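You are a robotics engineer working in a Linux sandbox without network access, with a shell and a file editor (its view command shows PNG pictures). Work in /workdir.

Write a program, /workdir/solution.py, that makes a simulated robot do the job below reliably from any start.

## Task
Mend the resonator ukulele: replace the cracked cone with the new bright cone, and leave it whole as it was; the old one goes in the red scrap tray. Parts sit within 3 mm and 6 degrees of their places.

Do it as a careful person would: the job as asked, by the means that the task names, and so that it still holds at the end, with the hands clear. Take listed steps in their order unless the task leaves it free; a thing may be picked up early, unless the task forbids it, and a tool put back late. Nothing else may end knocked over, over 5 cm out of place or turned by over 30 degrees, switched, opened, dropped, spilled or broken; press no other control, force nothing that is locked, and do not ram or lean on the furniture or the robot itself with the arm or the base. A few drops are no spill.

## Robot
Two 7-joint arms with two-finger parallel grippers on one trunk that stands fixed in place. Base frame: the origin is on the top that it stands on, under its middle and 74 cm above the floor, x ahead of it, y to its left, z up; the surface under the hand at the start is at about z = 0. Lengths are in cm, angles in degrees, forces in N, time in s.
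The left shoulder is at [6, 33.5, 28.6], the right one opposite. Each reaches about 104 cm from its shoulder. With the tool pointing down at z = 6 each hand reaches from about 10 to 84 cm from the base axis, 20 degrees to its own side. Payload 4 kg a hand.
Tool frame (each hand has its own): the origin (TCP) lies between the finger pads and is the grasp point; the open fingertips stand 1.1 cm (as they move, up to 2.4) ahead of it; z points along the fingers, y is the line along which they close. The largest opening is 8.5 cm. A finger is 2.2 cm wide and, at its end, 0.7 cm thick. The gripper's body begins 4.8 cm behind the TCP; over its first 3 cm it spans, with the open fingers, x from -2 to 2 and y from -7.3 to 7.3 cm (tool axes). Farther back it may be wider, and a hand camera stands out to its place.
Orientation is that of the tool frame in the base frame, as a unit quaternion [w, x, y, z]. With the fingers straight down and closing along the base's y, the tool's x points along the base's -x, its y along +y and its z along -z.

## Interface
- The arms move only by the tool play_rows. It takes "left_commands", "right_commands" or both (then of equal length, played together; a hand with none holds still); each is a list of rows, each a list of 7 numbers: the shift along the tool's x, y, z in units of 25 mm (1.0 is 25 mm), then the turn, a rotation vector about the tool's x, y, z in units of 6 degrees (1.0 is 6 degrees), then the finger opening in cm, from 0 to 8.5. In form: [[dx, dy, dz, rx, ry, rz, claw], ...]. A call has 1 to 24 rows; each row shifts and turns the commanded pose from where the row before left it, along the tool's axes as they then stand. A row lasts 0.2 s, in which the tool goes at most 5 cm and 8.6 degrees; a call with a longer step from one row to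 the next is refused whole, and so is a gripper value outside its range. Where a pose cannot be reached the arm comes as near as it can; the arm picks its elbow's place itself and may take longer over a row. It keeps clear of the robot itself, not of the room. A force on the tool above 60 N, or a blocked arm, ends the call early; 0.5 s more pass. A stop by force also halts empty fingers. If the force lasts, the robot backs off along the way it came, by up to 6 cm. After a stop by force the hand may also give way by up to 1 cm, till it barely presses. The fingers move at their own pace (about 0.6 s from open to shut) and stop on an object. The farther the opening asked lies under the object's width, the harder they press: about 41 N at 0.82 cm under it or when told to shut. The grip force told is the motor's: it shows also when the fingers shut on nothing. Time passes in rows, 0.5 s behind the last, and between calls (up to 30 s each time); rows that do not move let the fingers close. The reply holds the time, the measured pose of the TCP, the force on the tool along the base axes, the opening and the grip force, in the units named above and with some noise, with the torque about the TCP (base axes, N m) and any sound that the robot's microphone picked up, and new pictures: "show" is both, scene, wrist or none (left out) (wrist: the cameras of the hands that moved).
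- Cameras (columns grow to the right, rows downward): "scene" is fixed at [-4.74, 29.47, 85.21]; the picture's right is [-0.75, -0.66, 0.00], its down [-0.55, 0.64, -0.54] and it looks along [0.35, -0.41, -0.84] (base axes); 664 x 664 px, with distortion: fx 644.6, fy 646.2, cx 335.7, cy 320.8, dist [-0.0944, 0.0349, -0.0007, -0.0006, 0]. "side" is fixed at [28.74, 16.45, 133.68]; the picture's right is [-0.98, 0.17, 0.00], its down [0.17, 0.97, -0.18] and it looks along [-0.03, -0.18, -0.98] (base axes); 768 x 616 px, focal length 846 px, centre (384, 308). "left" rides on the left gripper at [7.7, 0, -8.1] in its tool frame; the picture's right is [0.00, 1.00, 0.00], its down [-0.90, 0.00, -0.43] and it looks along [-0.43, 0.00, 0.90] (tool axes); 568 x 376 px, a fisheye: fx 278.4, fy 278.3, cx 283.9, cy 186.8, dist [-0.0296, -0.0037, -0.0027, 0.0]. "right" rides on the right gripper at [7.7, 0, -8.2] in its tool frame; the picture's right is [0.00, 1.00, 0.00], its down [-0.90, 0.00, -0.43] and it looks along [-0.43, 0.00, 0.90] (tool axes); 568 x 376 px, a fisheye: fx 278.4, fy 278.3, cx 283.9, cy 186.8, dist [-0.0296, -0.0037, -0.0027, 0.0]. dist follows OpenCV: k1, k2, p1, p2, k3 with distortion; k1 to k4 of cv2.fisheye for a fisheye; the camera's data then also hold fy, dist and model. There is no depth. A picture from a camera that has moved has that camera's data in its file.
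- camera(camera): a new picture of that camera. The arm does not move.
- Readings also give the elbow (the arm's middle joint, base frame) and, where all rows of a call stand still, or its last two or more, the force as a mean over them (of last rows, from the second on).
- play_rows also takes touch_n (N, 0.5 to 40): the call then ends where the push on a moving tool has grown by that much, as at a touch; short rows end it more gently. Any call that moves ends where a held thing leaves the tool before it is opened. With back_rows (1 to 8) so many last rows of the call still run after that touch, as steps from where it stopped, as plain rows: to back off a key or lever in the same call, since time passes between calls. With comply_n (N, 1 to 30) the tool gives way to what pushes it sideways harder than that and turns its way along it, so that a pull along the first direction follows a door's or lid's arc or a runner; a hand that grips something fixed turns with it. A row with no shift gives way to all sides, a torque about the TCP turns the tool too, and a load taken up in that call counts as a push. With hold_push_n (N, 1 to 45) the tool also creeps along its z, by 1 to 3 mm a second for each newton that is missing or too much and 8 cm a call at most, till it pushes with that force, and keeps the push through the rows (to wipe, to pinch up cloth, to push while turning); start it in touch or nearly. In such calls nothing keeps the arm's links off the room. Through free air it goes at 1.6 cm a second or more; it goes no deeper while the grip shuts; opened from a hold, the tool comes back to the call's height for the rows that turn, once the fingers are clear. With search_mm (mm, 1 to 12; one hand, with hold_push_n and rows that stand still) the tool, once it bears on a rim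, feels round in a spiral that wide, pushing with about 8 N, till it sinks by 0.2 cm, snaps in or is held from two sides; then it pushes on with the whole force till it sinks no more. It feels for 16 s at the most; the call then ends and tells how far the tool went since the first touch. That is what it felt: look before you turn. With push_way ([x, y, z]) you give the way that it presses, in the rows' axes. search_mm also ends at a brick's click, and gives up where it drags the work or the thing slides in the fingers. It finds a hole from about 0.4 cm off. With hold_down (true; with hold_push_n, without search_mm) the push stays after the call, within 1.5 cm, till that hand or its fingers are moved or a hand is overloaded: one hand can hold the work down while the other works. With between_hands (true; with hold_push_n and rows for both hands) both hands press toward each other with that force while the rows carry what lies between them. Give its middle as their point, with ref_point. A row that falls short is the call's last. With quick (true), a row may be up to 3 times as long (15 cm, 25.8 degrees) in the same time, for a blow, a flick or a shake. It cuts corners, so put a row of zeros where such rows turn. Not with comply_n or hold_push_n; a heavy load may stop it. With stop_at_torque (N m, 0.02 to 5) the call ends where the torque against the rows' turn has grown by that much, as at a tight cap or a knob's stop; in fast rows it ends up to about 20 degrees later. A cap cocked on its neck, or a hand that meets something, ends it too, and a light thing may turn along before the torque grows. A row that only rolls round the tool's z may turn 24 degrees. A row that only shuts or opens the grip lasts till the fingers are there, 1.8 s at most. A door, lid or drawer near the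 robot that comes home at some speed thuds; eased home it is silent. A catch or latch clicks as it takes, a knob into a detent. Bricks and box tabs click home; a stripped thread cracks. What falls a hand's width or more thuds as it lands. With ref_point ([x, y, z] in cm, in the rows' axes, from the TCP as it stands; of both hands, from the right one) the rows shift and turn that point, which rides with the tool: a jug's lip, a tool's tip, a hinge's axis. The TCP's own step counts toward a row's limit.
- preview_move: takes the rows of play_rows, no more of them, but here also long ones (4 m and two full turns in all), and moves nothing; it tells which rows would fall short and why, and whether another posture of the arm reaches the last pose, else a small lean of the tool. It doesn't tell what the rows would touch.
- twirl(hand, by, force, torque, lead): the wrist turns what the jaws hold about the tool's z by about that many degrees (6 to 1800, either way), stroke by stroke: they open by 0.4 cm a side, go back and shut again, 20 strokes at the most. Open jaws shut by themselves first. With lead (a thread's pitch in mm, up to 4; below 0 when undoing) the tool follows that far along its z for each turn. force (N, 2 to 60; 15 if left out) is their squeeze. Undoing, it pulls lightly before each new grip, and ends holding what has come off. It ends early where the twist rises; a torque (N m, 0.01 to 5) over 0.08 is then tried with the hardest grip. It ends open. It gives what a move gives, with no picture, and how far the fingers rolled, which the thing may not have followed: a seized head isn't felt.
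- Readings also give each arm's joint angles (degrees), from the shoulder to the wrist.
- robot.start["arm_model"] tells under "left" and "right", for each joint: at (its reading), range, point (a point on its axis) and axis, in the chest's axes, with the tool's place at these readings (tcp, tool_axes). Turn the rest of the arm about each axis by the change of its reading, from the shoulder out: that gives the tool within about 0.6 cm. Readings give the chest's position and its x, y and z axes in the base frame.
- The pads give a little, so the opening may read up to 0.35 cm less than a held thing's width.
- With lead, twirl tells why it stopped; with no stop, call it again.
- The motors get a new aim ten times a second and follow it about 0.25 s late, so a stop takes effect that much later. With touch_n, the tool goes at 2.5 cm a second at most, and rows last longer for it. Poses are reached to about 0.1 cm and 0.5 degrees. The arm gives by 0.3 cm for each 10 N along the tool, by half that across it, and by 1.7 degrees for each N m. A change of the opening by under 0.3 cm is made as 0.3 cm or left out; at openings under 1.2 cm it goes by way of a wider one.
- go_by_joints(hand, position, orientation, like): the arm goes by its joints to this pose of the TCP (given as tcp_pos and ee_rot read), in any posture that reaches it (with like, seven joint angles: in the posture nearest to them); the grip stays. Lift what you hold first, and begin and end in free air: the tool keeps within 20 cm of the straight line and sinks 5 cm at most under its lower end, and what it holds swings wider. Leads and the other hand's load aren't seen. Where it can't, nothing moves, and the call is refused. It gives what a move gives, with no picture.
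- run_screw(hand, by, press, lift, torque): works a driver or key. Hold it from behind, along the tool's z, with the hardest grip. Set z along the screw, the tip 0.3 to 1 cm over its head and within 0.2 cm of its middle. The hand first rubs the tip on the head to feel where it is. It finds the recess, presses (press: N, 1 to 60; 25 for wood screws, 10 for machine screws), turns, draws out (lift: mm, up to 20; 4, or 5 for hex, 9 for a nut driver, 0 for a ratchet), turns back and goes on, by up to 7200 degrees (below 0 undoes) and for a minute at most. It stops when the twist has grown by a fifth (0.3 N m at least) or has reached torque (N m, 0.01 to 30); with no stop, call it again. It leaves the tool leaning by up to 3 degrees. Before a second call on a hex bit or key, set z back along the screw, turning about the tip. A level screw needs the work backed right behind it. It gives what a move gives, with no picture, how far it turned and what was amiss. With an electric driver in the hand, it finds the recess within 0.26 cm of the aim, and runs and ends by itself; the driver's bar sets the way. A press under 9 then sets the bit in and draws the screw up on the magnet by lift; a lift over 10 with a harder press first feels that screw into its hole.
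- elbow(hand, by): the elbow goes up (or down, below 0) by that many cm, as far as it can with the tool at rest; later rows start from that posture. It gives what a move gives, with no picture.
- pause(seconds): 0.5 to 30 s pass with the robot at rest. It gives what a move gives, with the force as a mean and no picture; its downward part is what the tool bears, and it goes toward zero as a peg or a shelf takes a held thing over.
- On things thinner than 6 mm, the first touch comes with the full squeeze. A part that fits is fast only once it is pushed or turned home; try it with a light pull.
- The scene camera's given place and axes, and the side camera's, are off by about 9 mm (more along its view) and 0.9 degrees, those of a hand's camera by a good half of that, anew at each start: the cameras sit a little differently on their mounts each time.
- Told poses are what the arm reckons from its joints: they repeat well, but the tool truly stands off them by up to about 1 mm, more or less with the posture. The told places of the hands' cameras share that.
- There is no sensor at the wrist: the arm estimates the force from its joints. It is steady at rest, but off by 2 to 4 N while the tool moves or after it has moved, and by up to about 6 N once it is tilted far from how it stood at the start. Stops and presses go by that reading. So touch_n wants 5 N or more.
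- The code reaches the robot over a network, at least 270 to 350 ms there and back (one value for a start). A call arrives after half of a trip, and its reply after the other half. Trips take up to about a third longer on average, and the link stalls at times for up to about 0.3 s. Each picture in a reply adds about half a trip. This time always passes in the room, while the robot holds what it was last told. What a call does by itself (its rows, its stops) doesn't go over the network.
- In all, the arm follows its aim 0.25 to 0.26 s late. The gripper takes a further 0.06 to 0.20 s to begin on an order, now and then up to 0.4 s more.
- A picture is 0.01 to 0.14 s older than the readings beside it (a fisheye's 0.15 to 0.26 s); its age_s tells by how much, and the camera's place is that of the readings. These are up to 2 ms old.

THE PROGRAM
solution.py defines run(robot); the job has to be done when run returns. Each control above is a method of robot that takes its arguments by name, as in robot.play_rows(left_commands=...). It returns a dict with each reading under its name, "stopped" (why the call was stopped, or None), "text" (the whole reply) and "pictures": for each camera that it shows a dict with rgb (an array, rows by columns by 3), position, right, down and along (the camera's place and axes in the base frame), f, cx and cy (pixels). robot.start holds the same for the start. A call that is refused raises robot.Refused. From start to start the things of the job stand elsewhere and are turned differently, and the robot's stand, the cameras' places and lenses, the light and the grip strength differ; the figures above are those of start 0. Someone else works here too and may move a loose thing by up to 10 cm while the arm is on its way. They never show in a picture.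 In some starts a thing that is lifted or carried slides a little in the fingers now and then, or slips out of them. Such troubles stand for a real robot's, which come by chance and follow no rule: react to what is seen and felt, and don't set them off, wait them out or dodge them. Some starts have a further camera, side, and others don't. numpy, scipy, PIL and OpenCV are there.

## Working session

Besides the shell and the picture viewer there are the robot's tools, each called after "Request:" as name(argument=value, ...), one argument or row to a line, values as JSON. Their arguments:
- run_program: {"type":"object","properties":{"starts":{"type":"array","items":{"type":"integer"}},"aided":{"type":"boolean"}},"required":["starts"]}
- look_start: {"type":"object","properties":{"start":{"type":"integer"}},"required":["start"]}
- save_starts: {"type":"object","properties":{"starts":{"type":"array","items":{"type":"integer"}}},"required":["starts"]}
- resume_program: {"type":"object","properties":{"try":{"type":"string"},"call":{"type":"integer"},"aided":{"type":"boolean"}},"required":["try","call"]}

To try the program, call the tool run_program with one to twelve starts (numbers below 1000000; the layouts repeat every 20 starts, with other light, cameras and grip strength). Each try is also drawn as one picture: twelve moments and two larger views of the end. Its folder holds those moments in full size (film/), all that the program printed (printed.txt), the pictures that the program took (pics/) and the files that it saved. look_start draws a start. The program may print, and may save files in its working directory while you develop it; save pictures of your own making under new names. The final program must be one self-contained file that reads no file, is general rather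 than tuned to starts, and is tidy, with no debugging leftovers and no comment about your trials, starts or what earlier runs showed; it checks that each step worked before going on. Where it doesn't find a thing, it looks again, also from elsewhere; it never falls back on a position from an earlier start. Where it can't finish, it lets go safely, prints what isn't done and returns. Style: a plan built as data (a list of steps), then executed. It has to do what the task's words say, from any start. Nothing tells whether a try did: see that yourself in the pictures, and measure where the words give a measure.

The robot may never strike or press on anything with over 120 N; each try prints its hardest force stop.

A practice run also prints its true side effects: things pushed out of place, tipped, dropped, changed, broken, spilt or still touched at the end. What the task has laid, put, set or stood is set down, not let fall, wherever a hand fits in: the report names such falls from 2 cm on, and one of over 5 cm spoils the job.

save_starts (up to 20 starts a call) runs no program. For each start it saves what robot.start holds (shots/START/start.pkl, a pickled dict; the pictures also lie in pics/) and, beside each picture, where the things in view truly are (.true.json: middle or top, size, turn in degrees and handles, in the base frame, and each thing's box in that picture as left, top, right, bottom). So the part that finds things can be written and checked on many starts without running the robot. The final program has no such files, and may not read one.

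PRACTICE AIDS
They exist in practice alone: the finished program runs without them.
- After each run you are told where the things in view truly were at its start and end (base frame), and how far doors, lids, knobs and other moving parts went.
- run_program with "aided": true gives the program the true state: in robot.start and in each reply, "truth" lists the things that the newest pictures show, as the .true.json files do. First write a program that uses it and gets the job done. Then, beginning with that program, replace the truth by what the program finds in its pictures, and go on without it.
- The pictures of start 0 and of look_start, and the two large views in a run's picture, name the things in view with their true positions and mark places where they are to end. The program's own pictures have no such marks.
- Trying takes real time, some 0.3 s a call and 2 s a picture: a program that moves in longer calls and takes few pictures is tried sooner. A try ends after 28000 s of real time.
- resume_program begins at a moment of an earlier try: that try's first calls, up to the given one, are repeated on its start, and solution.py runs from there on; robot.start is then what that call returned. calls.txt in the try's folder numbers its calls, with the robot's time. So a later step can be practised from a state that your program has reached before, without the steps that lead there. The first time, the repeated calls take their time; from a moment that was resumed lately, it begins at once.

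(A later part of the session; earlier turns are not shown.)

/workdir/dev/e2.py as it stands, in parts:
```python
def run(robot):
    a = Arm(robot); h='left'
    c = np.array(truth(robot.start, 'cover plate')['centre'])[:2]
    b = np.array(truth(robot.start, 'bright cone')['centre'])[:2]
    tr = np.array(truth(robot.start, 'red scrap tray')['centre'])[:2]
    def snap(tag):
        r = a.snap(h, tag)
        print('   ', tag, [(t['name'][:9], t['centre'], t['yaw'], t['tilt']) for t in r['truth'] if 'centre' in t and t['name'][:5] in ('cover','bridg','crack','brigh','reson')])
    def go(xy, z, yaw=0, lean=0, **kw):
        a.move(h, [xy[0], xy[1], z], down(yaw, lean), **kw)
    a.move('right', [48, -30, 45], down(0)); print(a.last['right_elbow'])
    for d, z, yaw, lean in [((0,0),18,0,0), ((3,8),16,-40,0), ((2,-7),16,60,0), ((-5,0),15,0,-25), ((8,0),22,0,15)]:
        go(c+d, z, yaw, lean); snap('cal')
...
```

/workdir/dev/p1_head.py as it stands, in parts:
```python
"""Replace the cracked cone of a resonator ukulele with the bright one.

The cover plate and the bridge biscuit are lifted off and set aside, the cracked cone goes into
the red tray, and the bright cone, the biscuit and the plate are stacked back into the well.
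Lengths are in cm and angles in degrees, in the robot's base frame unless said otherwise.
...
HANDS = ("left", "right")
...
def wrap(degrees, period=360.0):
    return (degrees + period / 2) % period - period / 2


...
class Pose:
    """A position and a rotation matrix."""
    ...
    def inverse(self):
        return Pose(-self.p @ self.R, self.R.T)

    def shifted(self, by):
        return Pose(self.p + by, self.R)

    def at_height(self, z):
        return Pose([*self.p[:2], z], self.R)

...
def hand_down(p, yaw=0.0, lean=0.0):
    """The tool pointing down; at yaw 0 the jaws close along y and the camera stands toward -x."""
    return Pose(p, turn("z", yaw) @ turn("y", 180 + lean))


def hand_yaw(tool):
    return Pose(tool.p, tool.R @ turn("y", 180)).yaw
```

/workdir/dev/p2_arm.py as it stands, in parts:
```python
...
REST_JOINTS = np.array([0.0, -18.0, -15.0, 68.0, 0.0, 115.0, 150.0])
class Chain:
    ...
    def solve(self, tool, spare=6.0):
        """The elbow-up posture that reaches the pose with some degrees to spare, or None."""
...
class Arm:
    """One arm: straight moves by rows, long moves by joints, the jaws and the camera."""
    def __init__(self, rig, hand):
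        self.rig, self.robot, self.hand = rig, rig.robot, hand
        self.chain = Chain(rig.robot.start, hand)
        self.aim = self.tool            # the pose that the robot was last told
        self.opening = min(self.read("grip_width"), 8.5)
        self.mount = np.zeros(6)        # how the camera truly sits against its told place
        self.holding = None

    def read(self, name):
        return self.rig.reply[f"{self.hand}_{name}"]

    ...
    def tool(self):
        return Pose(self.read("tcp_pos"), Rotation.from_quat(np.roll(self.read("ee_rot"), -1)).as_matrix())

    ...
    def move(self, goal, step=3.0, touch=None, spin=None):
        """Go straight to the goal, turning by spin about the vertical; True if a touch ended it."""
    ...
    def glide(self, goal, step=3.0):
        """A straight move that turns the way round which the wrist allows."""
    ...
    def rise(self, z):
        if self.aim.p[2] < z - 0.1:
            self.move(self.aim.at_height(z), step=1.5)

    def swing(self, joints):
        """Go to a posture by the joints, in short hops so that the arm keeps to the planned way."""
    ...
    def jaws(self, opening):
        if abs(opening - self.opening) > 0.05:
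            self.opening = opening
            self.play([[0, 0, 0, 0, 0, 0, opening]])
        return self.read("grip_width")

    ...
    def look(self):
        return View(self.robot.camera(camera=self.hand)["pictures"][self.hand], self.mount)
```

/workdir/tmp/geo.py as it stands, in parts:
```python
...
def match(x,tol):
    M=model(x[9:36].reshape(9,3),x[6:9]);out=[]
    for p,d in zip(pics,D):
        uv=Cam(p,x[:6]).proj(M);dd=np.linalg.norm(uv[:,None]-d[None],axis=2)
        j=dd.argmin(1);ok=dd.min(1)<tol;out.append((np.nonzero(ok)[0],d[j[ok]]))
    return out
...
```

```bash
cd /workdir; cat > dev/e4.py <<'E'
import pickle
class View:
    def __init__(self, pic, mount): self.pic = pic
Part = namedtuple('Part', 'name width gripz open half')
COVER = Part('cover plate', 1.8, 5.0, 4.0, 1.95)
BISC = Part('bridge biscuit', 0.41, 3.85, 3.0, 1.1)
OLD = Part('cracked cone', 3.81, 4.5, 6.0, 1.55)
NEW = Part('bright cone', 3.81, 4.5, 6.0, 1.55)
class Spy:
    def __init__(s, robot): s.r = robot; s.start = robot.start; s.Refused = robot.Refused; s.T = {}; s.note(robot.start); s.pics = []
    def note(s, r):
        for t in r.get('truth', []):
            if 'centre' in t: s.T[t['name']] = t
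    def __getattr__(s, n):
        def f(**kw):
            r = getattr(s.r, n)(**kw); s.note(r)
            if n == 'camera': s.pics.append((r['pictures'], dict(s.T)))
            extra = [l for l in r['text'].split('\n') if not l.startswith(('left', 'right', 'chest', 't:', 'taken'))]
            if extra and 'changed by as much' not in extra[0]: print('   TEXT', n, extra)
            return r
        return f
class Rig:
    def __init__(s, robot):
        s.robot = robot; s.reply = robot.start
        s.arms = {h: Arm(s, h) for h in HANDS}
def run(robot):
    spy = Spy(robot); rig = Rig(spy); L, R = rig.arms['left'], rig.arms['right']
    def tp(name):
        return np.array(spy.T[name]['centre'])
    def inhand(a, part, tag):
        t = spy.T[part.name]; d = a.tool.inverse()(np.array(t['centre']))
        print('  inhand', tag, part.name, np.round(d, 2), round(wrap(t['yaw'] + 90 - hand_yaw(a.tool))), t['tilt'], a.read('grip_width'), rig.reply['t'])
    def pick(a, part, yaw=None):
        for attempt in range(3):
            c = tp(part.name); y = wrap(spy.T[part.name]['yaw'] + 90) if yaw is None else yaw
            g = hand_down(c + [0, 0, part.gripz - part.half], y)
            a.rise(14); a.jaws(part.open); a.glide(g.at_height(14)); 
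            if attempt == 0 and part is NEW: a.look()
            for dz in (6, 4, 2.5, 0):
                if g.p[2] + dz < 14: a.move(g.shifted([0, 0, dz]), 1.5)
                if np.linalg.norm(tp(part.name) - c) > 0.3:
                    print('MOVED', part.name, c, tp(part.name), spy.T[part.name]['yaw'], 'at dz', dz); break
            else: break
        print('grip', part.name, a.jaws(0)); a.holding = part; inhand(a, part, 'shut')
        a.move(g.shifted([0, 0, 1]), .4); inhand(a, part, 'up1')
        a.move(g.at_height(13), 1.5); inhand(a, part, 'up')
    def put(a, part, xy, z, yaw, via=None):
        if via is not None: a.glide(hand_down([*via, 13], yaw)); inhand(a, part, 'via')
        a.glide(hand_down([*xy, 13], yaw)); inhand(a, part, 'over')
        a.move(hand_down([*xy, min(12.5, z + part.gripz + (3.2 if z == 3.4 else 1.2))], yaw), 1.0); inhand(a, part, 'low')
        d = tp(part.name)[:2] - xy
        if np.linalg.norm(d) > 0.2: xy = xy - d; a.move(hand_down([*xy, a.aim.p[2]], yaw))
        t = a.move(hand_down([*xy, z + part.gripz - .5], yaw), 0.2, touch=6)
        print('put', part.name, t, round(a.tool.p[2] - z - part.gripz, 2)); inhand(a, part, 'down')
        a.holding = None; a.jaws(part.open); a.rise(14)
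    try:
        W = tp('cover plate')[:2]
        if R.aim.p[1] < -30: R.move(Pose([R.aim.p[0], -30, R.aim.p[2]], R.aim.R))
        L.swing(REST_JOINTS); R.swing(REST_JOINTS); print(R.joints)
        L.swing(L.chain.solve(hand_down([*W, 22], 0))); L.look(); print(L.joints, list(spy.T))
        C = W + [15, 44]; B = W + [-2, 38]
        B = W + [-11, 36] if W[0] > 37 else W + [13, 30.]
        B = W + [-15.5, -3]
        pick(L, COVER); put(L, COVER, C, 0, 35, W + [0, 36]); L.move(hand_down([*(W + [0, 36]), 14], 35))
        pick(L, BISC); put(L, BISC, B, 0, 0)
        pick(L, OLD); put(L, OLD, tp('red scrap tray')[:2], 0.4, -35)
        L.glide(hand_down([*W, 20], 0)); L.look(); L.swing(REST_JOINTS)
        R.swing(R.chain.solve(hand_down([*W, 22], 0))); R.look()
        pick(R, NEW, 0); put(R, NEW, tp('resonator ukulele')[:2] - [0, 19], 3.4, 0); R.rise(22); R.swing(REST_JOINTS)
        L.swing(L.chain.solve(hand_down([*W, 22], 0))); L.look()
        pick(L, BISC); put(L, BISC, tp(NEW.name)[:2], 6.1, 0)
        L.glide(hand_down([*(W + [0, 36]), 14], 35)); L.look()
        pick(L, COVER); put(L, COVER, tp('resonator ukulele')[:2] - [0, 19], 5.4, 0, W + [0, 36])
        L.rise(25); print('DONE')
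    except Trouble as e:
        print('TROUBLE', e, rig.reply['stopped'], L.tool.p, R.tool.p)
        spy.pause(seconds=1); L.look(); R.look(); spy.camera(camera='scene')
    print({k: (t['centre'], t['yaw'], t['tilt']) for k, t in spy.T.items() if k in (COVER.name, BISC.name, OLD.name, NEW.name)})
E
cat dev/p1_head.py dev/p2_arm.py dev/e4.py > solution.py
```

```text
(no output)
```

Request:
run_program(
  starts=[1,6,10,13],
  aided=true,
)

```text
start 1: the program ran to its end; ended at 213 s after 112 calls; force stops 0; side effects: none; picture: runs/005_start1/film.png
truly, at the start (base frame, cm): bright cone middle [27.3, 11.5, 1.6], turned -90.0 degrees; bridge biscuit middle [39.8, -9.5, 7.2], turned -90.0 degrees; cover plate middle [39.8, -9.5, 7.4], turned -90.0 degrees; cracked cone middle [39.8, -9.5, 5.0], turned -90.0 degrees; red scrap tray top [31.3, -33.0, 0.4], turned 90.0 degrees; resonator ukulele middle [39.8, 9.5, 3.5], turned -90.0 degrees; red scrap tray middle [31.3, -33.0, 1.0], turned -90.0 degrees; ukulele leaflet middle [61.7, 3.9, 13.3], turned -89.0 degrees
truly, at the end (base frame, cm): bright cone middle [39.9, -9.8, 4.9], turned -91.0 degrees; bridge biscuit middle [40.3, -15.6, 5.3], turned -82.0 degrees; cover plate middle [39.8, -9.6, 7.8], turned -90.0 degrees; cracked cone middle [31.3, -33.5, 2.0], turned -125.0 degrees; red scrap tray top [31.3, -33.0, 0.4], turned 90.0 degrees; resonator ukulele middle [39.8, 9.0, 3.5], turned -90.0 degrees; ukulele leaflet middle [61.7, 3.9, 13.3], turned -89.0 degrees; red scrap tray middle [31.3, -33.0, 1.0], turned -90.0 degrees
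14] 0 1 1.79 45.5
  inhand low cover plate [ 0.   -0.04  3.14] 0 1 1.79 47.8
put cover plate True 0.06
  inhand down cover plate [-0.04 -0.11  3.06] 0 0 1.79 50.5
grip bridge biscuit 0.39
  inhand shut bridge biscuit [ 0.12 -0.01  2.62] 0 1 0.39 66.1
  inhand up1 bridge biscuit [ 0.14 -0.03  2.67] 0 1 0.39 67.6
  inhand up bridge biscuit [ 0.15 -0.04  2.67] 0 1 0.39 69.1
  inhand over bridge biscuit [ 0.15 -0.07  2.61] 0 1 0.39 71.3
  inhand low bridge biscuit [ 0.09 -0.05  2.69] 0 1 0.39 73.8
put bridge biscuit True -0.08
  inhand down bridge biscuit [ 0.17 -0.08  2.67] 0 1 0.39 76.7
grip cracked cone 3.78
  inhand shut cracked cone [-0.17  0.01  2.98] 0 1 3.78 90.3
  inhand up1 cracked cone [-0.2   0.02  2.93] 0 1 3.78 91.8
  inhand up cracked cone [-0.15 -0.01  2.91] 0 1 3.78 93.3
  inhand over cracked cone [-0.18 -0.02  2.89] 0 1 3.78 96.0
  inhand low cracked cone [-0.17 -0.06  2.93] 0 1 3.78 98.2
put cracked cone True 0.06
  inhand down cracked cone [-0.2  -0.01  2.96] 0 1 3.78 101.1
grip bright cone 3.78
  inhand shut bright cone [0.07 0.02 2.99] 0 0 3.78 130.2
  inhand up1 bright cone [0.08 0.05 2.98] 0 0 3.78 131.7
  inhand up bright cone [-0.03  0.05  3.  ] 0 0 3.78 133.5
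  inhand over bright cone [-0.    0.05  3.03] 0 0 3.78 136.2
  inhand low bright cone [0.07 0.04 3.02] 0 0 3.78 137.5
put bright cone True 0.08
  inhand down bright cone [0.04 0.01 2.98] 0 0 3.78 142.3
grip bridge biscuit 0.39
  inhand shut bridge biscuit [0.12 0.01 2.68] 0 1 0.39 168.0
  inhand up1 bridge biscuit [ 0.11 -0.03  2.6 ] 0 1 0.39 169.4
  inhand up bridge biscuit [ 0.08 -0.05  2.71] 0 1 0.39 171.5
  inhand over bridge biscuit [ 0.12 -0.08  2.72] 0 1 0.39 173.6
  inhand low bridge biscuit [ 0.06 -0.01  2.71] 0 1 0.39 174.9
put bridge biscuit True -0.13
  inhand down bridge biscuit [ 0.06 -0.07  2.62] 0 0 0.39 177.8
grip cover plate 1.79
  inhand shut cover plate [ 0.05 -0.1   3.08] 0 0 1.79 194.7
  inhand up1 cover plate [ 0.04 -0.06  3.14] 0 0 1.79 196.2
  inhand up cover plate [ 0.03 -0.09  3.17] 0 0 1.79 198.0
  inhand via cover plate [0.03 0.   3.17] 0 0 1.79 200.1
  inhand over cover plate [ 0.08 -0.09  3.07] 0 2 1.79 203.6
  inhand low cover plate [ 0.09 -0.13  3.04] 0 2 1.79 204.9
put cover plate True 0.74
  inhand down cover plate [ 0.1  -0.07  3.04] 0 0 1.79 207.9
DONE
{'bright cone': ([39.9, -9.8, 4.9], -91.0, 0), 'bridge biscuit': ([40.3, -15.6, 5.3], -82.0, 21), 'cover plate': ([39.8, -9.6, 7.8], -90.0, 2), 'cracked cone': ([31.3, -33.5, 2.0], -125.0, 0)}

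start 6: the program ran to its end; ended at 221 s after 121 calls; force stops 0; side effects: none; picture: runs/005_start6/film.png
truly, at the start (base frame, cm): bright cone middle [17.3, 16.5, 1.6], turned -90.0 degrees; bridge biscuit middle [29.8, -4.5, 7.2], turned -90.0 degrees; cover plate middle [29.8, -4.5, 7.4], turned -90.0 degrees; cracked cone middle [29.8, -4.5, 5.0], turned -90.0 degrees; red scrap tray top [21.3, -28.0, 0.4], turned 90.0 degrees; ukulele leaflet middle [53.2, 2.0, 13.3], turned -91.0 degrees; resonator ukulele middle [29.8, 14.5, 3.5], turned -90.0 degrees; red scrap tray middle [21.3, -28.0, 1.0], turned -90.0 degrees
truly, at the end (base frame, cm): bright cone middle [29.8, -4.7, 4.9], turned -95.0 degrees; bridge biscuit middle [29.8, -10.2, 5.4], turned -85.0 degrees; cover plate middle [29.8, -4.5, 7.5], turned -90.0 degrees; cracked cone middle [21.2, -28.0, 2.0], turned -125.0 degrees; red scrap tray top [21.3, -28.0, 0.4], turned 90.0 degrees; resonator ukulele middle [29.8, 14.4, 3.5], turned -90.0 degrees; ukulele leaflet middle [53.2, 2.0, 13.3], turned -91.0 degrees; red scrap tray middle [21.3, -28.0, 1.0], turned -90.0 degrees
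over plate [ 0.1  -0.07  3.13] 0 2 1.8 48.0
put cover plate True 0.07
  inhand down cover plate [0.04 0.01 3.07] 0 0 1.8 51.7
MOVED bridge biscuit [30.6  1.   5.4] [30.6  0.9  5.8] -91.0 at dz 0
grip bridge biscuit 0.4
  inhand shut bridge biscuit [ 0.01 -0.02  2.74] 0 0 0.4 72.5
  inhand up1 bridge biscuit [0.05 0.03 2.74] 0 0 0.4 73.9
  inhand up bridge biscuit [ 0.01 -0.    2.81] 0 0 0.4 75.3
  inhand over bridge biscuit [ 0.03 -0.04  2.72] 0 1 0.4 77.7
  inhand low bridge biscuit [0.01 0.01 2.69] 0 0 0.4 80.1
put bridge biscuit True 0.0
  inhand down bridge biscuit [0.07 0.01 2.75] 0 0 0.4 82.8
grip cracked cone 3.81
  inhand shut cracked cone [ 0.02 -0.02  2.89] 0 0 3.81 96.1
  inhand up1 cracked cone [0.05 0.03 2.9 ] 0 0 3.81 97.5
  inhand up cracked cone [0.04 0.06 2.97] 0 0 3.81 98.9
  inhand over cracked cone [ 0.11 -0.04  2.93] 0 1 3.81 101.6
  inhand low cracked cone [0.1  0.04 2.91] 0 0 3.81 103.9
put cracked cone True -0.05
  inhand down cracked cone [0.12 0.05 2.85] 0 0 3.81 106.9
grip bright cone 3.81
  inhand shut bright cone [-0.07  0.15  3.04] 0 0 3.81 138.7
  inhand up1 bright cone [0.01 0.13 3.11] 0 0 3.81 140.2
  inhand up bright cone [0.01 0.11 3.09] 0 0 3.81 142.0
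  inhand over bright cone [-0.15  0.11  3.15] 0 0 3.81 144.7
  inhand low bright cone [-0.12  0.14  3.06] -4 0 3.81 145.9
put bright cone True 2.27
  inhand down bright cone [-0.28  0.17  3.07] -4 7 3.75 148.2
grip bridge biscuit 0.4
  inhand shut bridge biscuit [-0.01 -0.07  2.79] 0 0 0.4 177.4
  inhand up1 bridge biscuit [0.01 0.02 2.75] 0 0 0.4 178.9
  inhand up bridge biscuit [-0.   -0.03  2.82] 0 0 0.4 180.9
  inhand over bridge biscuit [-0.04 -0.    2.84] 0 0 0.4 182.9
  inhand low bridge biscuit [-0.04  0.01  2.74] 0 0 0.4 184.1
put bridge biscuit True -0.02
  inhand down bridge biscuit [-0.04 -0.    2.73] 0 0 0.4 186.8
grip cover plate 1.8
  inhand shut cover plate [ 0.01 -0.01  3.06] 0 0 1.8 203.1
  inhand up1 cover plate [ 0.01 -0.03  3.13] 0 0 1.8 204.5
  inhand up cover plate [-0.02  0.02  3.07] 0 0 1.8 206.3
  inhand via cover plate [ 0.04 -0.    3.08] 0 0 1.8 208.5
  inhand over cover plate [-0.02 -0.07  3.03] 0 3 1.8 211.9
  inhand low cover plate [ 0.01 -0.05  3.09] 0 3 1.8 213.1
put cover plate True 0.2
  inhand down cover plate [ 0.06 -0.07  3.1 ] 0 1 1.8 215.5
DONE
{'bright cone': ([29.8, -4.7, 4.9], -95.0, 0), 'bridge biscuit': ([29.8, -10.2, 5.4], -85.0, 21), 'cover plate': ([29.8, -4.5, 7.5], -90.0, 1), 'cracked cone': ([21.2, -28.0, 2.0], -125.0, 0)}

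start 10: the program ran to its end; ended at 222 s after 119 calls; force stops 0; side effects: none; picture: runs/005_start10/film.png
truly, at the start (base frame, cm): bright cone middle [17.3, 11.5, 1.6], turned -90.0 degrees; bridge biscuit middle [29.8, -9.5, 7.2], turned -90.0 degrees; cover plate middle [29.8, -9.5, 7.4], turned -90.0 degrees; cracked cone middle [29.8, -9.5, 5.0], turned -90.0 degrees; red scrap tray top [21.3, -33.0, 0.4], turned 90.0 degrees; ukulele leaflet middle [53.3, -1.6, 13.3], turned -91.0 degrees; red scrap tray middle [21.3, -33.0, 1.0], turned -90.0 degrees; resonator ukulele middle [29.8, 9.5, 3.5], turned -90.0 degrees
truly, at the end (base frame, cm): bright cone middle [29.8, -9.9, 4.9], turned -91.0 degrees; bridge biscuit middle [29.5, -15.4, 5.4], turned -98.0 degrees; cover plate middle [29.8, -9.4, 7.9], turned -90.0 degrees; cracked cone middle [21.3, -33.1, 2.0], turned -125.0 degrees; red scrap tray top [21.3, -33.0, 0.4], turned 90.0 degrees; resonator ukulele middle [29.8, 9.2, 3.5], turned -90.0 degrees; ukulele leaflet middle [53.3, -1.6, 13.3], turned -91.0 degrees; red scrap tray middle [21.3, -33.0, 1.0], turned -90.0 degrees
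78 47.2
put cover plate True 0.01
  inhand down cover plate [-0.    0.03  3.01] 0 0 1.78 49.8
MOVED bridge biscuit [30.7 -4.   5.5] [30.7 -4.1  5.8] -94.0 at dz 0
grip bridge biscuit 0.38
  inhand shut bridge biscuit [-0.02  0.04  2.79] 0 1 0.38 71.3
  inhand up1 bridge biscuit [-0.04 -0.02  2.79] 0 1 0.38 72.8
  inhand up bridge biscuit [-0.05 -0.    2.76] 0 1 0.38 74.3
  inhand over bridge biscuit [-0.02  0.03  2.73] 0 0 0.38 76.5
  inhand low bridge biscuit [-0.03 -0.03  2.78] 0 0 0.38 79.0
put bridge biscuit True 0.0
  inhand down bridge biscuit [-0.   -0.02  2.75] 0 0 0.38 81.7
grip cracked cone 3.81
  inhand shut cracked cone [-0.07  0.01  2.99] 0 0 3.81 95.3
  inhand up1 cracked cone [0.01 0.02 2.97] 0 0 3.81 96.8
  inhand up cracked cone [-0.06 -0.05  2.95] 1 0 3.81 98.3
  inhand over cracked cone [-0.05  0.01  3.05] 0 0 3.81 101.0
  inhand low cracked cone [-0.05  0.05  3.01] 0 0 3.81 103.2
put cracked cone True 0.08
  inhand down cracked cone [-0.12  0.    2.98] 0 0 3.81 105.8
grip bright cone 3.81
  inhand shut bright cone [ 0.01 -0.01  3.03] 0 0 3.81 137.0
  inhand up1 bright cone [0.01 0.03 3.09] 0 0 3.81 138.4
  inhand up bright cone [0.   0.02 3.11] 0 0 3.81 140.3
  inhand over bright cone [-0.    0.03  3.05] 0 1 3.81 143.0
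  inhand low bright cone [0.03 0.01 3.08] 0 1 3.81 144.2
put bright cone True 0.12
  inhand down bright cone [0.01 0.01 3.02] 0 0 3.81 148.8
grip bridge biscuit 0.38
  inhand shut bridge biscuit [-0.01 -0.02  2.75] 0 0 0.38 177.8
  inhand up1 bridge biscuit [-0.06  0.02  2.7 ] 0 0 0.38 179.3
  inhand up bridge biscuit [-0.07 -0.02  2.72] 0 0 0.38 181.4
  inhand over bridge biscuit [0.01 0.03 2.79] 0 0 0.38 183.4
  inhand low bridge biscuit [-0.03  0.01  2.72] 0 0 0.38 184.8
put bridge biscuit True -0.07
  inhand down bridge biscuit [-0.07  0.03  2.68] 0 0 0.38 187.6
grip cover plate 1.78
  inhand shut cover plate [-0.04 -0.01  3.06] 0 0 1.78 204.1
  inhand up1 cover plate [-0.    0.04  3.05] 0 0 1.78 205.6
  inhand up cover plate [-0.04  0.05  3.06] 0 0 1.78 207.5
  inhand via cover plate [ 0.   -0.05  3.09] 0 0 1.78 209.5
  inhand over cover plate [ 0.04 -0.05  3.  ] 0 3 1.78 212.8
  inhand low cover plate [-0.01 -0.14  3.02] 0 3 1.78 214.0
put cover plate True 0.47
  inhand down cover plate [ 0.04 -0.01  2.97] 0 1 1.78 216.3
DONE
{'bright cone': ([29.8, -9.9, 4.9], -91.0, 0), 'bridge biscuit': ([29.5, -15.4, 5.4], -98.0, 21), 'cover plate': ([29.8, -9.4, 7.9], -90.0, 1), 'cracked cone': ([21.3, -33.1, 2.0], -125.0, 0)}

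start 13: the program ran to its end; ended at 223 s after 120 calls; force stops 0; side effects: none; picture: runs/005_start13/film.png
truly, at the start (base frame, cm): bright cone middle [27.3, 11.5, 1.6], turned -90.0 degrees; bridge biscuit middle [39.8, -9.5, 7.2], turned -90.0 degrees; cover plate middle [39.8, -9.5, 7.4], turned -90.0 degrees; cracked cone middle [39.8, -9.5, 5.0], turned -90.0 degrees; red scrap tray top [31.3, -33.0, 0.4], turned 90.0 degrees; ukulele leaflet middle [62.0, -2.8, 13.3], turned -92.0 degrees; resonator ukulele middle [39.8, 9.5, 3.5], turned -90.0 degrees; red scrap tray middle [31.3, -33.0, 1.0], turned -90.0 degrees
truly, at the end (base frame, cm): bright cone middle [39.8, -9.4, 4.9], turned -89.0 degrees; bridge biscuit middle [40.2, -15.0, 5.4], turned -83.0 degrees; cover plate middle [39.9, -9.4, 7.5], turned -90.0 degrees; cracked cone middle [31.2, -33.2, 2.0], turned -125.0 degrees; red scrap tray top [31.3, -33.0, 0.4], turned 90.0 degrees; resonator ukulele middle [39.8, 9.6, 3.5], turned -90.0 degrees; ukulele leaflet middle [62.0, -2.8, 13.3], turned -92.0 degrees; red scrap tray middle [31.3, -33.0, 1.0], turned -90.0 degrees
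7.0
  inhand low cover plate [-0.02 -0.02  3.07] 0 2 1.79 49.2
put cover plate True 0.06
  inhand down cover plate [0.05 0.07 3.06] 0 0 1.79 52.0
MOVED bridge biscuit [40.7 -3.9  5.4] [40.7 -4.   5.8] -98.0 at dz 0
grip bridge biscuit 0.4
  inhand shut bridge biscuit [-0.03  0.02  2.73] 0 1 0.4 73.5
  inhand up1 bridge biscuit [0.03 0.02 2.73] 0 1 0.4 75.0
  inhand up bridge biscuit [0.03 0.06 2.79] 0 1 0.4 76.5
  inhand over bridge biscuit [-0.02  0.02  2.68] 0 1 0.4 78.8
  inhand low bridge biscuit [-0.05  0.09  2.73] 0 1 0.4 81.2
put bridge biscuit True 0.0
  inhand down bridge biscuit [0.   0.04 2.75] 0 1 0.4 84.2
grip cracked cone 3.81
  inhand shut cracked cone [0.08 0.12 3.01] 0 0 3.81 98.3
  inhand up1 cracked cone [0.06 0.07 3.03] 0 0 3.81 99.7
  inhand up cracked cone [0.06 0.03 3.03] 0 0 3.81 101.2
  inhand over cracked cone [0.02 0.09 3.03] 0 1 3.81 103.9
  inhand low cracked cone [0.07 0.01 3.06] 0 0 3.81 106.1
put cracked cone True 0.07
  inhand down cracked cone [0.09 0.05 2.97] 0 0 3.81 109.0
grip bright cone 3.81
  inhand shut bright cone [-0.02 -0.02  2.95] 0 0 3.81 138.6
  inhand up1 bright cone [-0.02 -0.01  2.95] 0 0 3.81 140.1
  inhand up bright cone [-0.01  0.04  3.03] 0 0 3.81 141.9
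  inhand over bright cone [0.05 0.06 3.07] 0 0 3.81 144.6
  inhand low bright cone [-0.02 -0.02  3.07] 0 0 3.81 145.9
put bright cone True 0.07
  inhand down bright cone [0.04 0.05 2.97] 0 0 3.81 150.5
grip bridge biscuit 0.4
  inhand shut bridge biscuit [-0.01  0.1   2.75] 0 1 0.4 178.4
  inhand up1 bridge biscuit [0.01 0.04 2.73] 0 1 0.4 179.8
  inhand up bridge biscuit [0.09 0.06 2.73] 0 1 0.4 181.9
  inhand over bridge biscuit [0.02 0.06 2.73] 0 0 0.4 183.9
  inhand low bridge biscuit [0.04 0.08 2.76] 0 1 0.4 185.2
put bridge biscuit True -0.04
  inhand down bridge biscuit [0.09 0.1  2.71] 0 0 0.4 188.1
grip cover plate 1.79
  inhand shut cover plate [-0.08  0.07  3.05] 0 0 1.79 204.7
  inhand up1 cover plate [-0.06  0.07  3.05] 0 0 1.79 206.2
  inhand up cover plate [0.04 0.03 3.06] 0 0 1.79 208.0
  inhand via cover plate [0.02 0.01 3.11] 0 0 1.79 210.0
  inhand over cover plate [0.   0.03 3.  ] 0 3 1.84 213.4
  inhand low cover plate [ 0.   -0.01  3.08] 0 3 1.84 214.7
put cover plate True 0.17
  inhand down cover plate [-0.06  0.01  3.07] 0 1 1.79 217.1
DONE
{'bright cone': ([39.8, -9.4, 4.9], -89.0, 0), 'bridge biscuit': ([40.2, -15.0, 5.4], -83.0, 21), 'cover plate': ([39.9, -9.4, 7.5], -90.0, 1), 'cracked cone': ([31.2, -33.2, 2.0], -125.0, 0)}
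```

```bash
cd /workdir; python - <<'E'
s=open('dev/e4.py').read()
s=s.replace("import pickle\n","import pickle, builtins\nLOG=open('log.txt','w',buffering=1)\ndef print(*a): builtins.print(*a,file=LOG)\n")
s=s.replace("a.move(g.at_height(13), 1.5)","a.move(g.at_height(14.5), 1.5)").replace("[*via, 13]","[*via, 14.5]").replace("[*xy, 13]","[*xy, 14.5]").replace("a.rise(14)","a.rise(14.5)").replace("g.at_height(14))","g.at_height(14.5))").replace("[0, 36]), 14]","[0, 36]), 14.5]")
s=s.replace("        if np.linalg.norm(d) > 0.2:","        if np.linalg.norm(d) > 0.12:")
open('dev/e4.py','w').write(s)
E
cat dev/p1_head.py dev/p2_arm.py dev/e4.py > solution.py
```

```text
(no output)
```

Request:
run_program(
  starts=[2,3,4,5,7,8,9,11,12,14,15,16],
  aided=true,
)

```text
start 2: the program ran to its end; ended at 197 s after 109 calls; force stops 0; side effects: none; picture: runs/006_start2/film.png
truly, at the start (base frame, cm): bright cone middle [22.3, 11.5, 1.6], turned -90.0 degrees; bridge biscuit middle [34.8, -9.5, 7.2], turned -90.0 degrees; cover plate middle [34.8, -9.5, 7.4], turned -90.0 degrees; cracked cone middle [34.8, -9.5, 5.0], turned -90.0 degrees; red scrap tray top [26.3, -33.0, 0.4], turned 90.0 degrees; ukulele leaflet middle [57.0, -2.8, 13.3], turned -89.0 degrees; resonator ukulele middle [34.8, 9.5, 3.5], turned -90.0 degrees; red scrap tray middle [26.3, -33.0, 1.0], turned -90.0 degrees
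truly, at the end (base frame, cm): bright cone middle [34.9, -9.5, 5.0], turned -90.0 degrees; bridge biscuit middle [34.9, -9.5, 7.2], turned -90.0 degrees; cover plate middle [34.8, -9.5, 7.5], turned -90.0 degrees; cracked cone middle [26.3, -33.0, 2.0], turned -125.0 degrees; red scrap tray top [26.3, -33.0, 0.4], turned 90.0 degrees; resonator ukulele middle [34.8, 9.5, 3.5], turned -90.0 degrees; ukulele leaflet middle [57.0, -2.8, 13.3], turned -89.0 degrees; red scrap tray middle [26.3, -33.0, 1.0], turned -90.0 degrees

start 3: the program ran to its end; ended at 35 s after 21 calls; force stops 0; side effects: uke cover is still touched; picture: runs/006_start3/film.png
truly, at the start (base frame, cm): bright cone middle [27.3, 16.5, 1.6], turned -90.0 degrees; bridge biscuit middle [39.8, -4.5, 7.2], turned -90.0 degrees; cover plate middle [39.8, -4.5, 7.4], turned -90.0 degrees; cracked cone middle [39.8, -4.5, 5.0], turned -90.0 degrees; red scrap tray top [31.3, -28.0, 0.4], turned 90.0 degrees; resonator ukulele middle [39.8, 14.5, 3.5], turned -90.0 degrees; red scrap tray middle [31.3, -28.0, 1.0], turned -90.0 degrees; ukulele leaflet middle [62.4, -1.4, 13.3], turned -91.0 degrees
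truly, at the end (base frame, cm): bright cone middle [27.3, 16.5, 1.6], turned -90.0 degrees; bridge biscuit middle [39.8, -4.5, 7.2], turned -90.0 degrees; cover plate middle [54.8, 39.6, 1.9], turned -55.0 degrees; cracked cone middle [39.8, -4.5, 5.0], turned -90.0 degrees; red scrap tray top [31.3, -28.0, 0.4], turned 90.0 degrees; bushing nut middle [47.3, 64.5, 1.4], turned -5.0 degrees; bushing nut middle [47.3, 67.9, 1.4], turned -22.0 degrees; bushing nut middle [47.3, 71.3, 1.4], turned -39.0 degrees; nut block middle [47.3, 73.0, 0.7], turned -90.0 degrees; bushing nut middle [47.3, 74.7, 1.4], turned -56.0 degrees; cork pad middle [24.3, 60.0, 1.0], turned -90.0 degrees; bushing nut middle [47.3, 78.1, 1.4], turned -73.0 degrees; resonator ukulele middle [39.8, 14.5, 3.5], turned -90.0 degrees; ukulele leaflet middle [62.4, -1.4, 13.3], turned -91.0 degrees

start 4: the program ran to its end; ended at 220 s after 115 calls; force stops 0; side effects: none; picture: runs/006_start4/film.png
truly, at the start (base frame, cm): bright cone middle [27.3, 16.5, 1.6], turned -90.0 degrees; bridge biscuit middle [39.8, -4.5, 7.2], turned -90.0 degrees; cover plate middle [39.8, -4.5, 7.4], turned -90.0 degrees; cracked cone middle [39.8, -4.5, 5.0], turned -90.0 degrees; red scrap tray top [31.3, -28.0, 0.4], turned 90.0 degrees; red scrap tray middle [31.3, -28.0, 1.0], turned -90.0 degrees; resonator ukulele middle [39.8, 14.5, 3.5], turned -90.0 degrees; ukulele leaflet middle [62.4, -0.4, 13.3], turned -93.0 degrees
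truly, at the end (base frame, cm): bright cone middle [39.9, -4.5, 5.0], turned -90.0 degrees; bridge biscuit middle [39.9, -4.5, 7.2], turned -90.0 degrees; cover plate middle [39.8, -4.5, 7.5], turned -90.0 degrees; cracked cone middle [31.3, -28.1, 2.0], turned -125.0 degrees; red scrap tray top [31.3, -28.0, 0.4], turned 90.0 degrees; resonator ukulele middle [39.8, 14.5, 3.5], turned -90.0 degrees; ukulele leaflet middle [62.4, -0.4, 13.3], turned -93.0 degrees; red scrap tray middle [31.3, -28.0, 1.0], turned -90.0 degrees

start 5: the program ran to its end; ended at 197 s after 107 calls; force stops 0; side effects: none; picture: runs/006_start5/film.png
truly, at the start (base frame, cm): bright cone middle [27.3, 16.5, 1.6], turned -90.0 degrees; bridge biscuit middle [39.8, -4.5, 7.2], turned -90.0 degrees; cover plate middle [39.8, -4.5, 7.4], turned -90.0 degrees; cracked cone middle [39.8, -4.5, 5.0], turned -90.0 degrees; red scrap tray top [31.3, -28.0, 0.4], turned 90.0 degrees; ukulele leaflet middle [62.4, 3.5, 13.3], turned -90.0 degrees; resonator ukulele middle [39.8, 14.5, 3.5], turned -90.0 degrees; red scrap tray middle [31.3, -28.0, 1.0], turned -90.0 degrees
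truly, at the end (base frame, cm): bright cone middle [39.9, -4.4, 5.0], turned -90.0 degrees; bridge biscuit middle [40.0, -4.5, 7.2], turned -90.0 degrees; cover plate middle [39.8, -4.5, 7.5], turned -90.0 degrees; cracked cone middle [31.3, -28.0, 2.0], turned -125.0 degrees; red scrap tray top [31.3, -28.0, 0.4], turned 90.0 degrees; resonator ukulele middle [39.8, 14.5, 3.5], turned -90.0 degrees; ukulele leaflet middle [62.4, 3.5, 13.3], turned -90.0 degrees; red scrap tray middle [31.3, -28.0, 1.0], turned -90.0 degrees

start 7: the program ran to its end; ended at 197 s after 106 calls; force stops 0; side effects: none; picture: runs/006_start7/film.png
truly, at the start (base frame, cm): bright cone middle [27.3, 16.5, 1.6], turned -90.0 degrees; bridge biscuit middle [39.8, -4.5, 7.2], turned -90.0 degrees; cover plate middle [39.8, -4.5, 7.4], turned -90.0 degrees; cracked cone middle [39.8, -4.5, 5.0], turned -90.0 degrees; red scrap tray top [31.3, -28.0, 0.4], turned 90.0 degrees; resonator ukulele middle [39.8, 14.5, 3.5], turned -90.0 degrees; ukulele leaflet middle [61.5, -10.4, 13.3], turned -90.0 degrees; red scrap tray middle [31.3, -28.0, 1.0], turned -90.0 degrees
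truly, at the end (base frame, cm): bright cone middle [39.7, -4.4, 5.0], turned -90.0 degrees; bridge biscuit middle [39.7, -4.4, 7.2], turned -90.0 degrees; cover plate middle [39.8, -4.5, 7.5], turned -90.0 degrees; cracked cone middle [31.4, -28.0, 2.0], turned -125.0 degrees; red scrap tray top [31.3, -28.0, 0.4], turned 90.0 degrees; resonator ukulele middle [39.8, 14.5, 3.5], turned -90.0 degrees; ukulele leaflet middle [61.5, -10.4, 13.3], turned -90.0 degrees; red scrap tray middle [31.3, -28.0, 1.0], turned -90.0 degrees

start 8: the program ran to its end; ended at 209 s after 113 calls; force stops 0; side effects: none; picture: runs/006_start8/film.png
truly, at the start (base frame, cm): bright cone middle [27.3, 16.5, 1.6], turned -90.0 degrees; bridge biscuit middle [39.8, -4.5, 7.2], turned -90.0 degrees; cover plate middle [39.8, -4.5, 7.4], turned -90.0 degrees; cracked cone middle [39.8, -4.5, 5.0], turned -90.0 degrees; red scrap tray top [31.3, -28.0, 0.4], turned 90.0 degrees; resonator ukulele middle [39.8, 14.5, 3.5], turned -90.0 degrees; red scrap tray middle [31.3, -28.0, 1.0], turned -90.0 degrees; ukulele leaflet middle [62.0, -4.0, 13.3], turned -89.0 degrees
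truly, at the end (base frame, cm): bright cone middle [39.8, -4.4, 5.0], turned -90.0 degrees; bridge biscuit middle [39.8, -4.4, 7.2], turned -90.0 degrees; cover plate middle [39.8, -4.5, 7.5], turned -90.0 degrees; cracked cone middle [31.3, -27.9, 2.0], turned -125.0 degrees; red scrap tray top [31.3, -28.0, 0.4], turned 90.0 degrees; resonator ukulele middle [39.8, 14.5, 3.5], turned -90.0 degrees; ukulele leaflet middle [62.0, -4.0, 13.3], turned -89.0 degrees; red scrap tray middle [31.3, -28.0, 1.0], turned -90.0 degrees

start 9: the program ran to its end; ended at 215 s after 113 calls; force stops 0; side effects: none; picture: runs/006_start9/film.png
truly, at the start (base frame, cm): bright cone middle [22.3, 11.5, 1.6], turned -90.0 degrees; bridge biscuit middle [34.8, -9.5, 7.2], turned -90.0 degrees; cover plate middle [34.8, -9.5, 7.4], turned -90.0 degrees; cracked cone middle [34.8, -9.5, 5.0], turned -90.0 degrees; red scrap tray top [26.3, -33.0, 0.4], turned 90.0 degrees; resonator ukulele middle [34.8, 9.5, 3.5], turned -90.0 degrees; ukulele leaflet middle [57.2, -2.3, 13.3], turned -92.0 degrees; red scrap tray middle [26.3, -33.0, 1.0], turned -90.0 degrees
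truly, at the end (base frame, cm): bright cone middle [34.8, -9.5, 5.0], turned -90.0 degrees; bridge biscuit middle [34.8, -9.5, 7.2], turned -90.0 degrees; cover plate middle [34.7, -9.5, 7.5], turned -90.0 degrees; cracked cone middle [26.4, -33.0, 2.0], turned -125.0 degrees; red scrap tray top [26.3, -33.0, 0.4], turned 90.0 degrees; resonator ukulele middle [34.8, 9.5, 3.5], turned -90.0 degrees; ukulele leaflet middle [57.2, -2.3, 13.3], turned -92.0 degrees; red scrap tray middle [26.3, -33.0, 1.0], turned -90.0 degrees

start 11: the program ran to its end; ended at 202 s after 110 calls; force stops 0; side effects: none; picture: runs/006_start11/film.png
truly, at the start (base frame, cm): bright cone middle [17.3, 16.5, 1.6], turned -90.0 degrees; bridge biscuit middle [29.8, -4.5, 7.2], turned -90.0 degrees; cover plate middle [29.8, -4.5, 7.4], turned -90.0 degrees; cracked cone middle [29.8, -4.5, 5.0], turned -90.0 degrees; red scrap tray top [21.3, -28.0, 0.4], turned 90.0 degrees; ukulele leaflet middle [52.8, -7.4, 13.3], turned -91.0 degrees; resonator ukulele middle [29.8, 14.5, 3.5], turned -90.0 degrees; red scrap tray middle [21.3, -28.0, 1.0], turned -90.0 degrees
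truly, at the end (base frame, cm): bright cone middle [29.9, -4.5, 5.0], turned -90.0 degrees; bridge biscuit middle [29.9, -4.6, 7.2], turned -90.0 degrees; cover plate middle [29.8, -4.5, 7.5], turned -90.0 degrees; cracked cone middle [21.3, -28.1, 2.0], turned -125.0 degrees; red scrap tray top [21.3, -28.0, 0.4], turned 90.0 degrees; resonator ukulele middle [29.8, 14.5, 3.5], turned -90.0 degrees; ukulele leaflet middle [52.8, -7.4, 13.3], turned -91.0 degrees; red scrap tray middle [21.3, -28.0, 1.0], turned -90.0 degrees

start 12: the program ran to its end; ended at 189 s after 106 calls; force stops 0; side effects: none; picture: runs/006_start12/film.png
truly, at the start (base frame, cm): bright cone middle [27.3, 16.5, 1.6], turned -90.0 degrees; bridge biscuit middle [39.8, -4.5, 7.2], turned -90.0 degrees; cover plate middle [39.8, -4.5, 7.4], turned -90.0 degrees; cracked cone middle [39.8, -4.5, 5.0], turned -90.0 degrees; red scrap tray top [31.3, -28.0, 0.4], turned 90.0 degrees; red scrap tray middle [31.3, -28.0, 1.0], turned -90.0 degrees; resonator ukulele middle [39.8, 14.5, 3.5], turned -90.0 degrees; ukulele leaflet middle [62.4, 2.2, 13.3], turned -89.0 degrees
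truly, at the end (base frame, cm): bright cone middle [39.8, -4.4, 5.0], turned -90.0 degrees; bridge biscuit middle [39.8, -4.4, 7.2], turned -90.0 degrees; cover plate middle [39.8, 17.7, 8.5], turned -90.0 degrees; cracked cone middle [31.4, -28.0, 2.0], turned -128.0 degrees; red scrap tray top [31.3, -28.0, 0.4], turned 90.0 degrees; resonator ukulele middle [39.8, 14.5, 3.5], turned -90.0 degrees; ukulele leaflet middle [62.4, 2.2, 13.3], turned -89.0 degrees; red scrap tray middle [31.3, -28.0, 1.0], turned -90.0 degrees

start 14: the program ran to its end; ended at 226 s after 113 calls; force stops 0; side effects: none; picture: runs/006_start14/film.png
truly, at the start (base frame, cm): bright cone middle [22.3, 11.5, 1.6], turned -90.0 degrees; bridge biscuit middle [34.8, -9.5, 7.2], turned -90.0 degrees; cover plate middle [34.8, -9.5, 7.4], turned -90.0 degrees; cracked cone middle [34.8, -9.5, 5.0], turned -90.0 degrees; red scrap tray top [26.3, -33.0, 0.4], turned 90.0 degrees; ukulele leaflet middle [58.1, 0.6, 13.3], turned -90.0 degrees; resonator ukulele middle [34.8, 9.5, 3.5], turned -90.0 degrees; red scrap tray middle [26.3, -33.0, 1.0], turned -90.0 degrees
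truly, at the end (base frame, cm): bright cone middle [34.8, -9.6, 5.0], turned -89.0 degrees; bridge biscuit middle [34.8, -9.6, 7.2], turned -90.0 degrees; cover plate middle [34.7, -9.4, 7.5], turned -90.0 degrees; cracked cone middle [26.4, -33.1, 2.0], turned -125.0 degrees; red scrap tray top [26.3, -33.0, 0.4], turned 90.0 degrees; resonator ukulele middle [34.8, 9.5, 3.5], turned -90.0 degrees; ukulele leaflet middle [58.1, 0.6, 13.3], turned -90.0 degrees; red scrap tray middle [26.3, -33.0, 1.0], turned -90.0 degrees

start 15: the program ran to its end; ended at 195 s after 107 calls; force stops 0; side effects: none; picture: runs/006_start15/film.png
truly, at the start (base frame, cm): bright cone middle [27.3, 16.5, 1.6], turned -90.0 degrees; bridge biscuit middle [39.8, -4.5, 7.2], turned -90.0 degrees; cover plate middle [39.8, -4.5, 7.4], turned -90.0 degrees; cracked cone middle [39.8, -4.5, 5.0], turned -90.0 degrees; red scrap tray top [31.3, -28.0, 0.4], turned 90.0 degrees; red scrap tray middle [31.3, -28.0, 1.0], turned -90.0 degrees; resonator ukulele middle [39.8, 14.5, 3.5], turned -90.0 degrees; ukulele leaflet middle [63.0, -1.4, 13.3], turned -91.0 degrees
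truly, at the end (base frame, cm): bright cone middle [39.9, -4.4, 5.0], turned -90.0 degrees; bridge biscuit middle [39.8, -4.4, 7.2], turned -90.0 degrees; cover plate middle [39.8, -4.5, 7.5], turned -90.0 degrees; cracked cone middle [31.3, -28.0, 2.0], turned -125.0 degrees; red scrap tray top [31.3, -28.0, 0.4], turned 90.0 degrees; resonator ukulele middle [39.8, 14.5, 3.5], turned -90.0 degrees; ukulele leaflet middle [63.0, -1.4, 13.3], turned -91.0 degrees; red scrap tray middle [31.3, -28.0, 1.0], turned -90.0 degrees

start 16: the program ran to its end; ended at 192 s after 106 calls; force stops 0; side effects: none; picture: runs/006_start16/film.png
truly, at the start (base frame, cm): bright cone middle [27.3, 16.5, 1.6], turned -90.0 degrees; bridge biscuit middle [39.8, -4.5, 7.2], turned -90.0 degrees; cover plate middle [39.8, -4.5, 7.4], turned -90.0 degrees; cracked cone middle [39.8, -4.5, 5.0], turned -90.0 degrees; red scrap tray top [31.3, -28.0, 0.4], turned 90.0 degrees; ukulele leaflet middle [62.1, 4.4, 13.3], turned -90.0 degrees; resonator ukulele middle [39.8, 14.5, 3.5], turned -90.0 degrees; red scrap tray middle [31.3, -28.0, 1.0], turned -90.0 degrees
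truly, at the end (base frame, cm): bright cone middle [39.7, -4.5, 5.0], turned -90.0 degrees; bridge biscuit middle [39.6, -4.5, 7.2], turned -90.0 degrees; cover plate middle [39.9, -4.5, 7.5], turned -90.0 degrees; cracked cone middle [31.3, -28.1, 2.0], turned -125.0 degrees; red scrap tray top [31.3, -28.0, 0.4], turned 90.0 degrees; resonator ukulele middle [39.8, 14.5, 3.5], turned -90.0 degrees; ukulele leaflet middle [62.1, 4.4, 13.3], turned -90.0 degrees; red scrap tray middle [31.3, -28.0, 1.0], turned -90.0 degrees
```

```bash
cd /workdir; cat > tmp/slips.py <<'E'
import sys,glob,re,numpy as np
for d in sorted(glob.glob(sys.argv[1])):
    print('==',d);prev=None
    for l in open(d+'/log.txt'):
        m=re.match(r'\s+inhand (\w+) (\w+ \w+) \[(.*?)\] (\S+) (\S+) (\S+) (\S+)',l)
        if m:
            v=np.array([float(x) for x in m[3].split()]+[float(m[4]),float(m[5])])
            if m[1]!='shut' and (np.abs(v-prev)>[.2,.2,.2,1.5,2.5]).any(): print('   slide',m[1],m[2],prev,'->',v,m[7])
            prev=v
        elif l.startswith('put'):
            if abs(float(l.split()[-1]))>.2: print(l.rstrip())
        elif not l.startswith(('grip','[','{','DONE')): print(l.rstrip()[:330])
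E
python tmp/slips.py 'runs/006*'
```

```text
== runs/006_start11
   TEXT play_rows ['heard: pop']
put cover plate True 0.22
== runs/006_start12
   TEXT play_rows ['heard: pop']
   slide over cracked cone [0.01 0.   2.97 0.   0.  ] -> [ 0.15  0.03  2.93 -3.    0.  ] 77.3
   slide via cover plate [0.01 0.01 3.19 0.   0.  ] -> [0.07 0.02 3.88 0.   0.  ] 182.9
   TEXT play_rows ['stopped in row 7 (left hand): the held thing left the tool; the commanded pose is now the measured one']
TROUBLE the cover plate left the fingers stopped in row 7 (left hand): the held thing left the tool; the commanded pose is now the measured one [39.82 13.48 14.59] [ 23.85 -25.78  58.48]
== runs/006_start14
   TEXT play_rows ['heard: pop']
== runs/006_start15
   TEXT play_rows ['heard: pop']
== runs/006_start16
   TEXT play_rows ['heard: pop']
== runs/006_start2
   TEXT play_rows ['heard: pop']
== runs/006_start3
   TEXT play_rows ['heard: pop']
   slide via cover plate [-0.08  0.    3.06  0.    1.  ] -> [-0.09 -0.01  3.56  0.    0.  ] 23.5
TROUBLE the cover plate left the fingers stopped in row 3 (left hand): the force on the tool changed by as much as was asked; the commanded pose now lies on the row's line, as far along as the tool got [54.7  39.54  6.26] [ 23.84 -25.79  58.45]
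== runs/006_start4
  1.500e+02]
   TEXT play_rows ['heard: pop']
put cover plate True 0.24
== runs/006_start5
   TEXT play_rows ['heard: pop']
== runs/006_start7
   TEXT play_rows ['heard: pop']
== runs/006_start8
   TEXT play_rows ['heard: pop']
MOVED bright cone [27.3 16.5  1.6] [26.1 17.5  1.6] -90.0 at dz 6
MOVED bright cone [26.1 17.5  1.6] [21.  21.7  1.6] -90.0 at dz 6
== runs/006_start9
   TEXT play_rows ['heard: pop']
```

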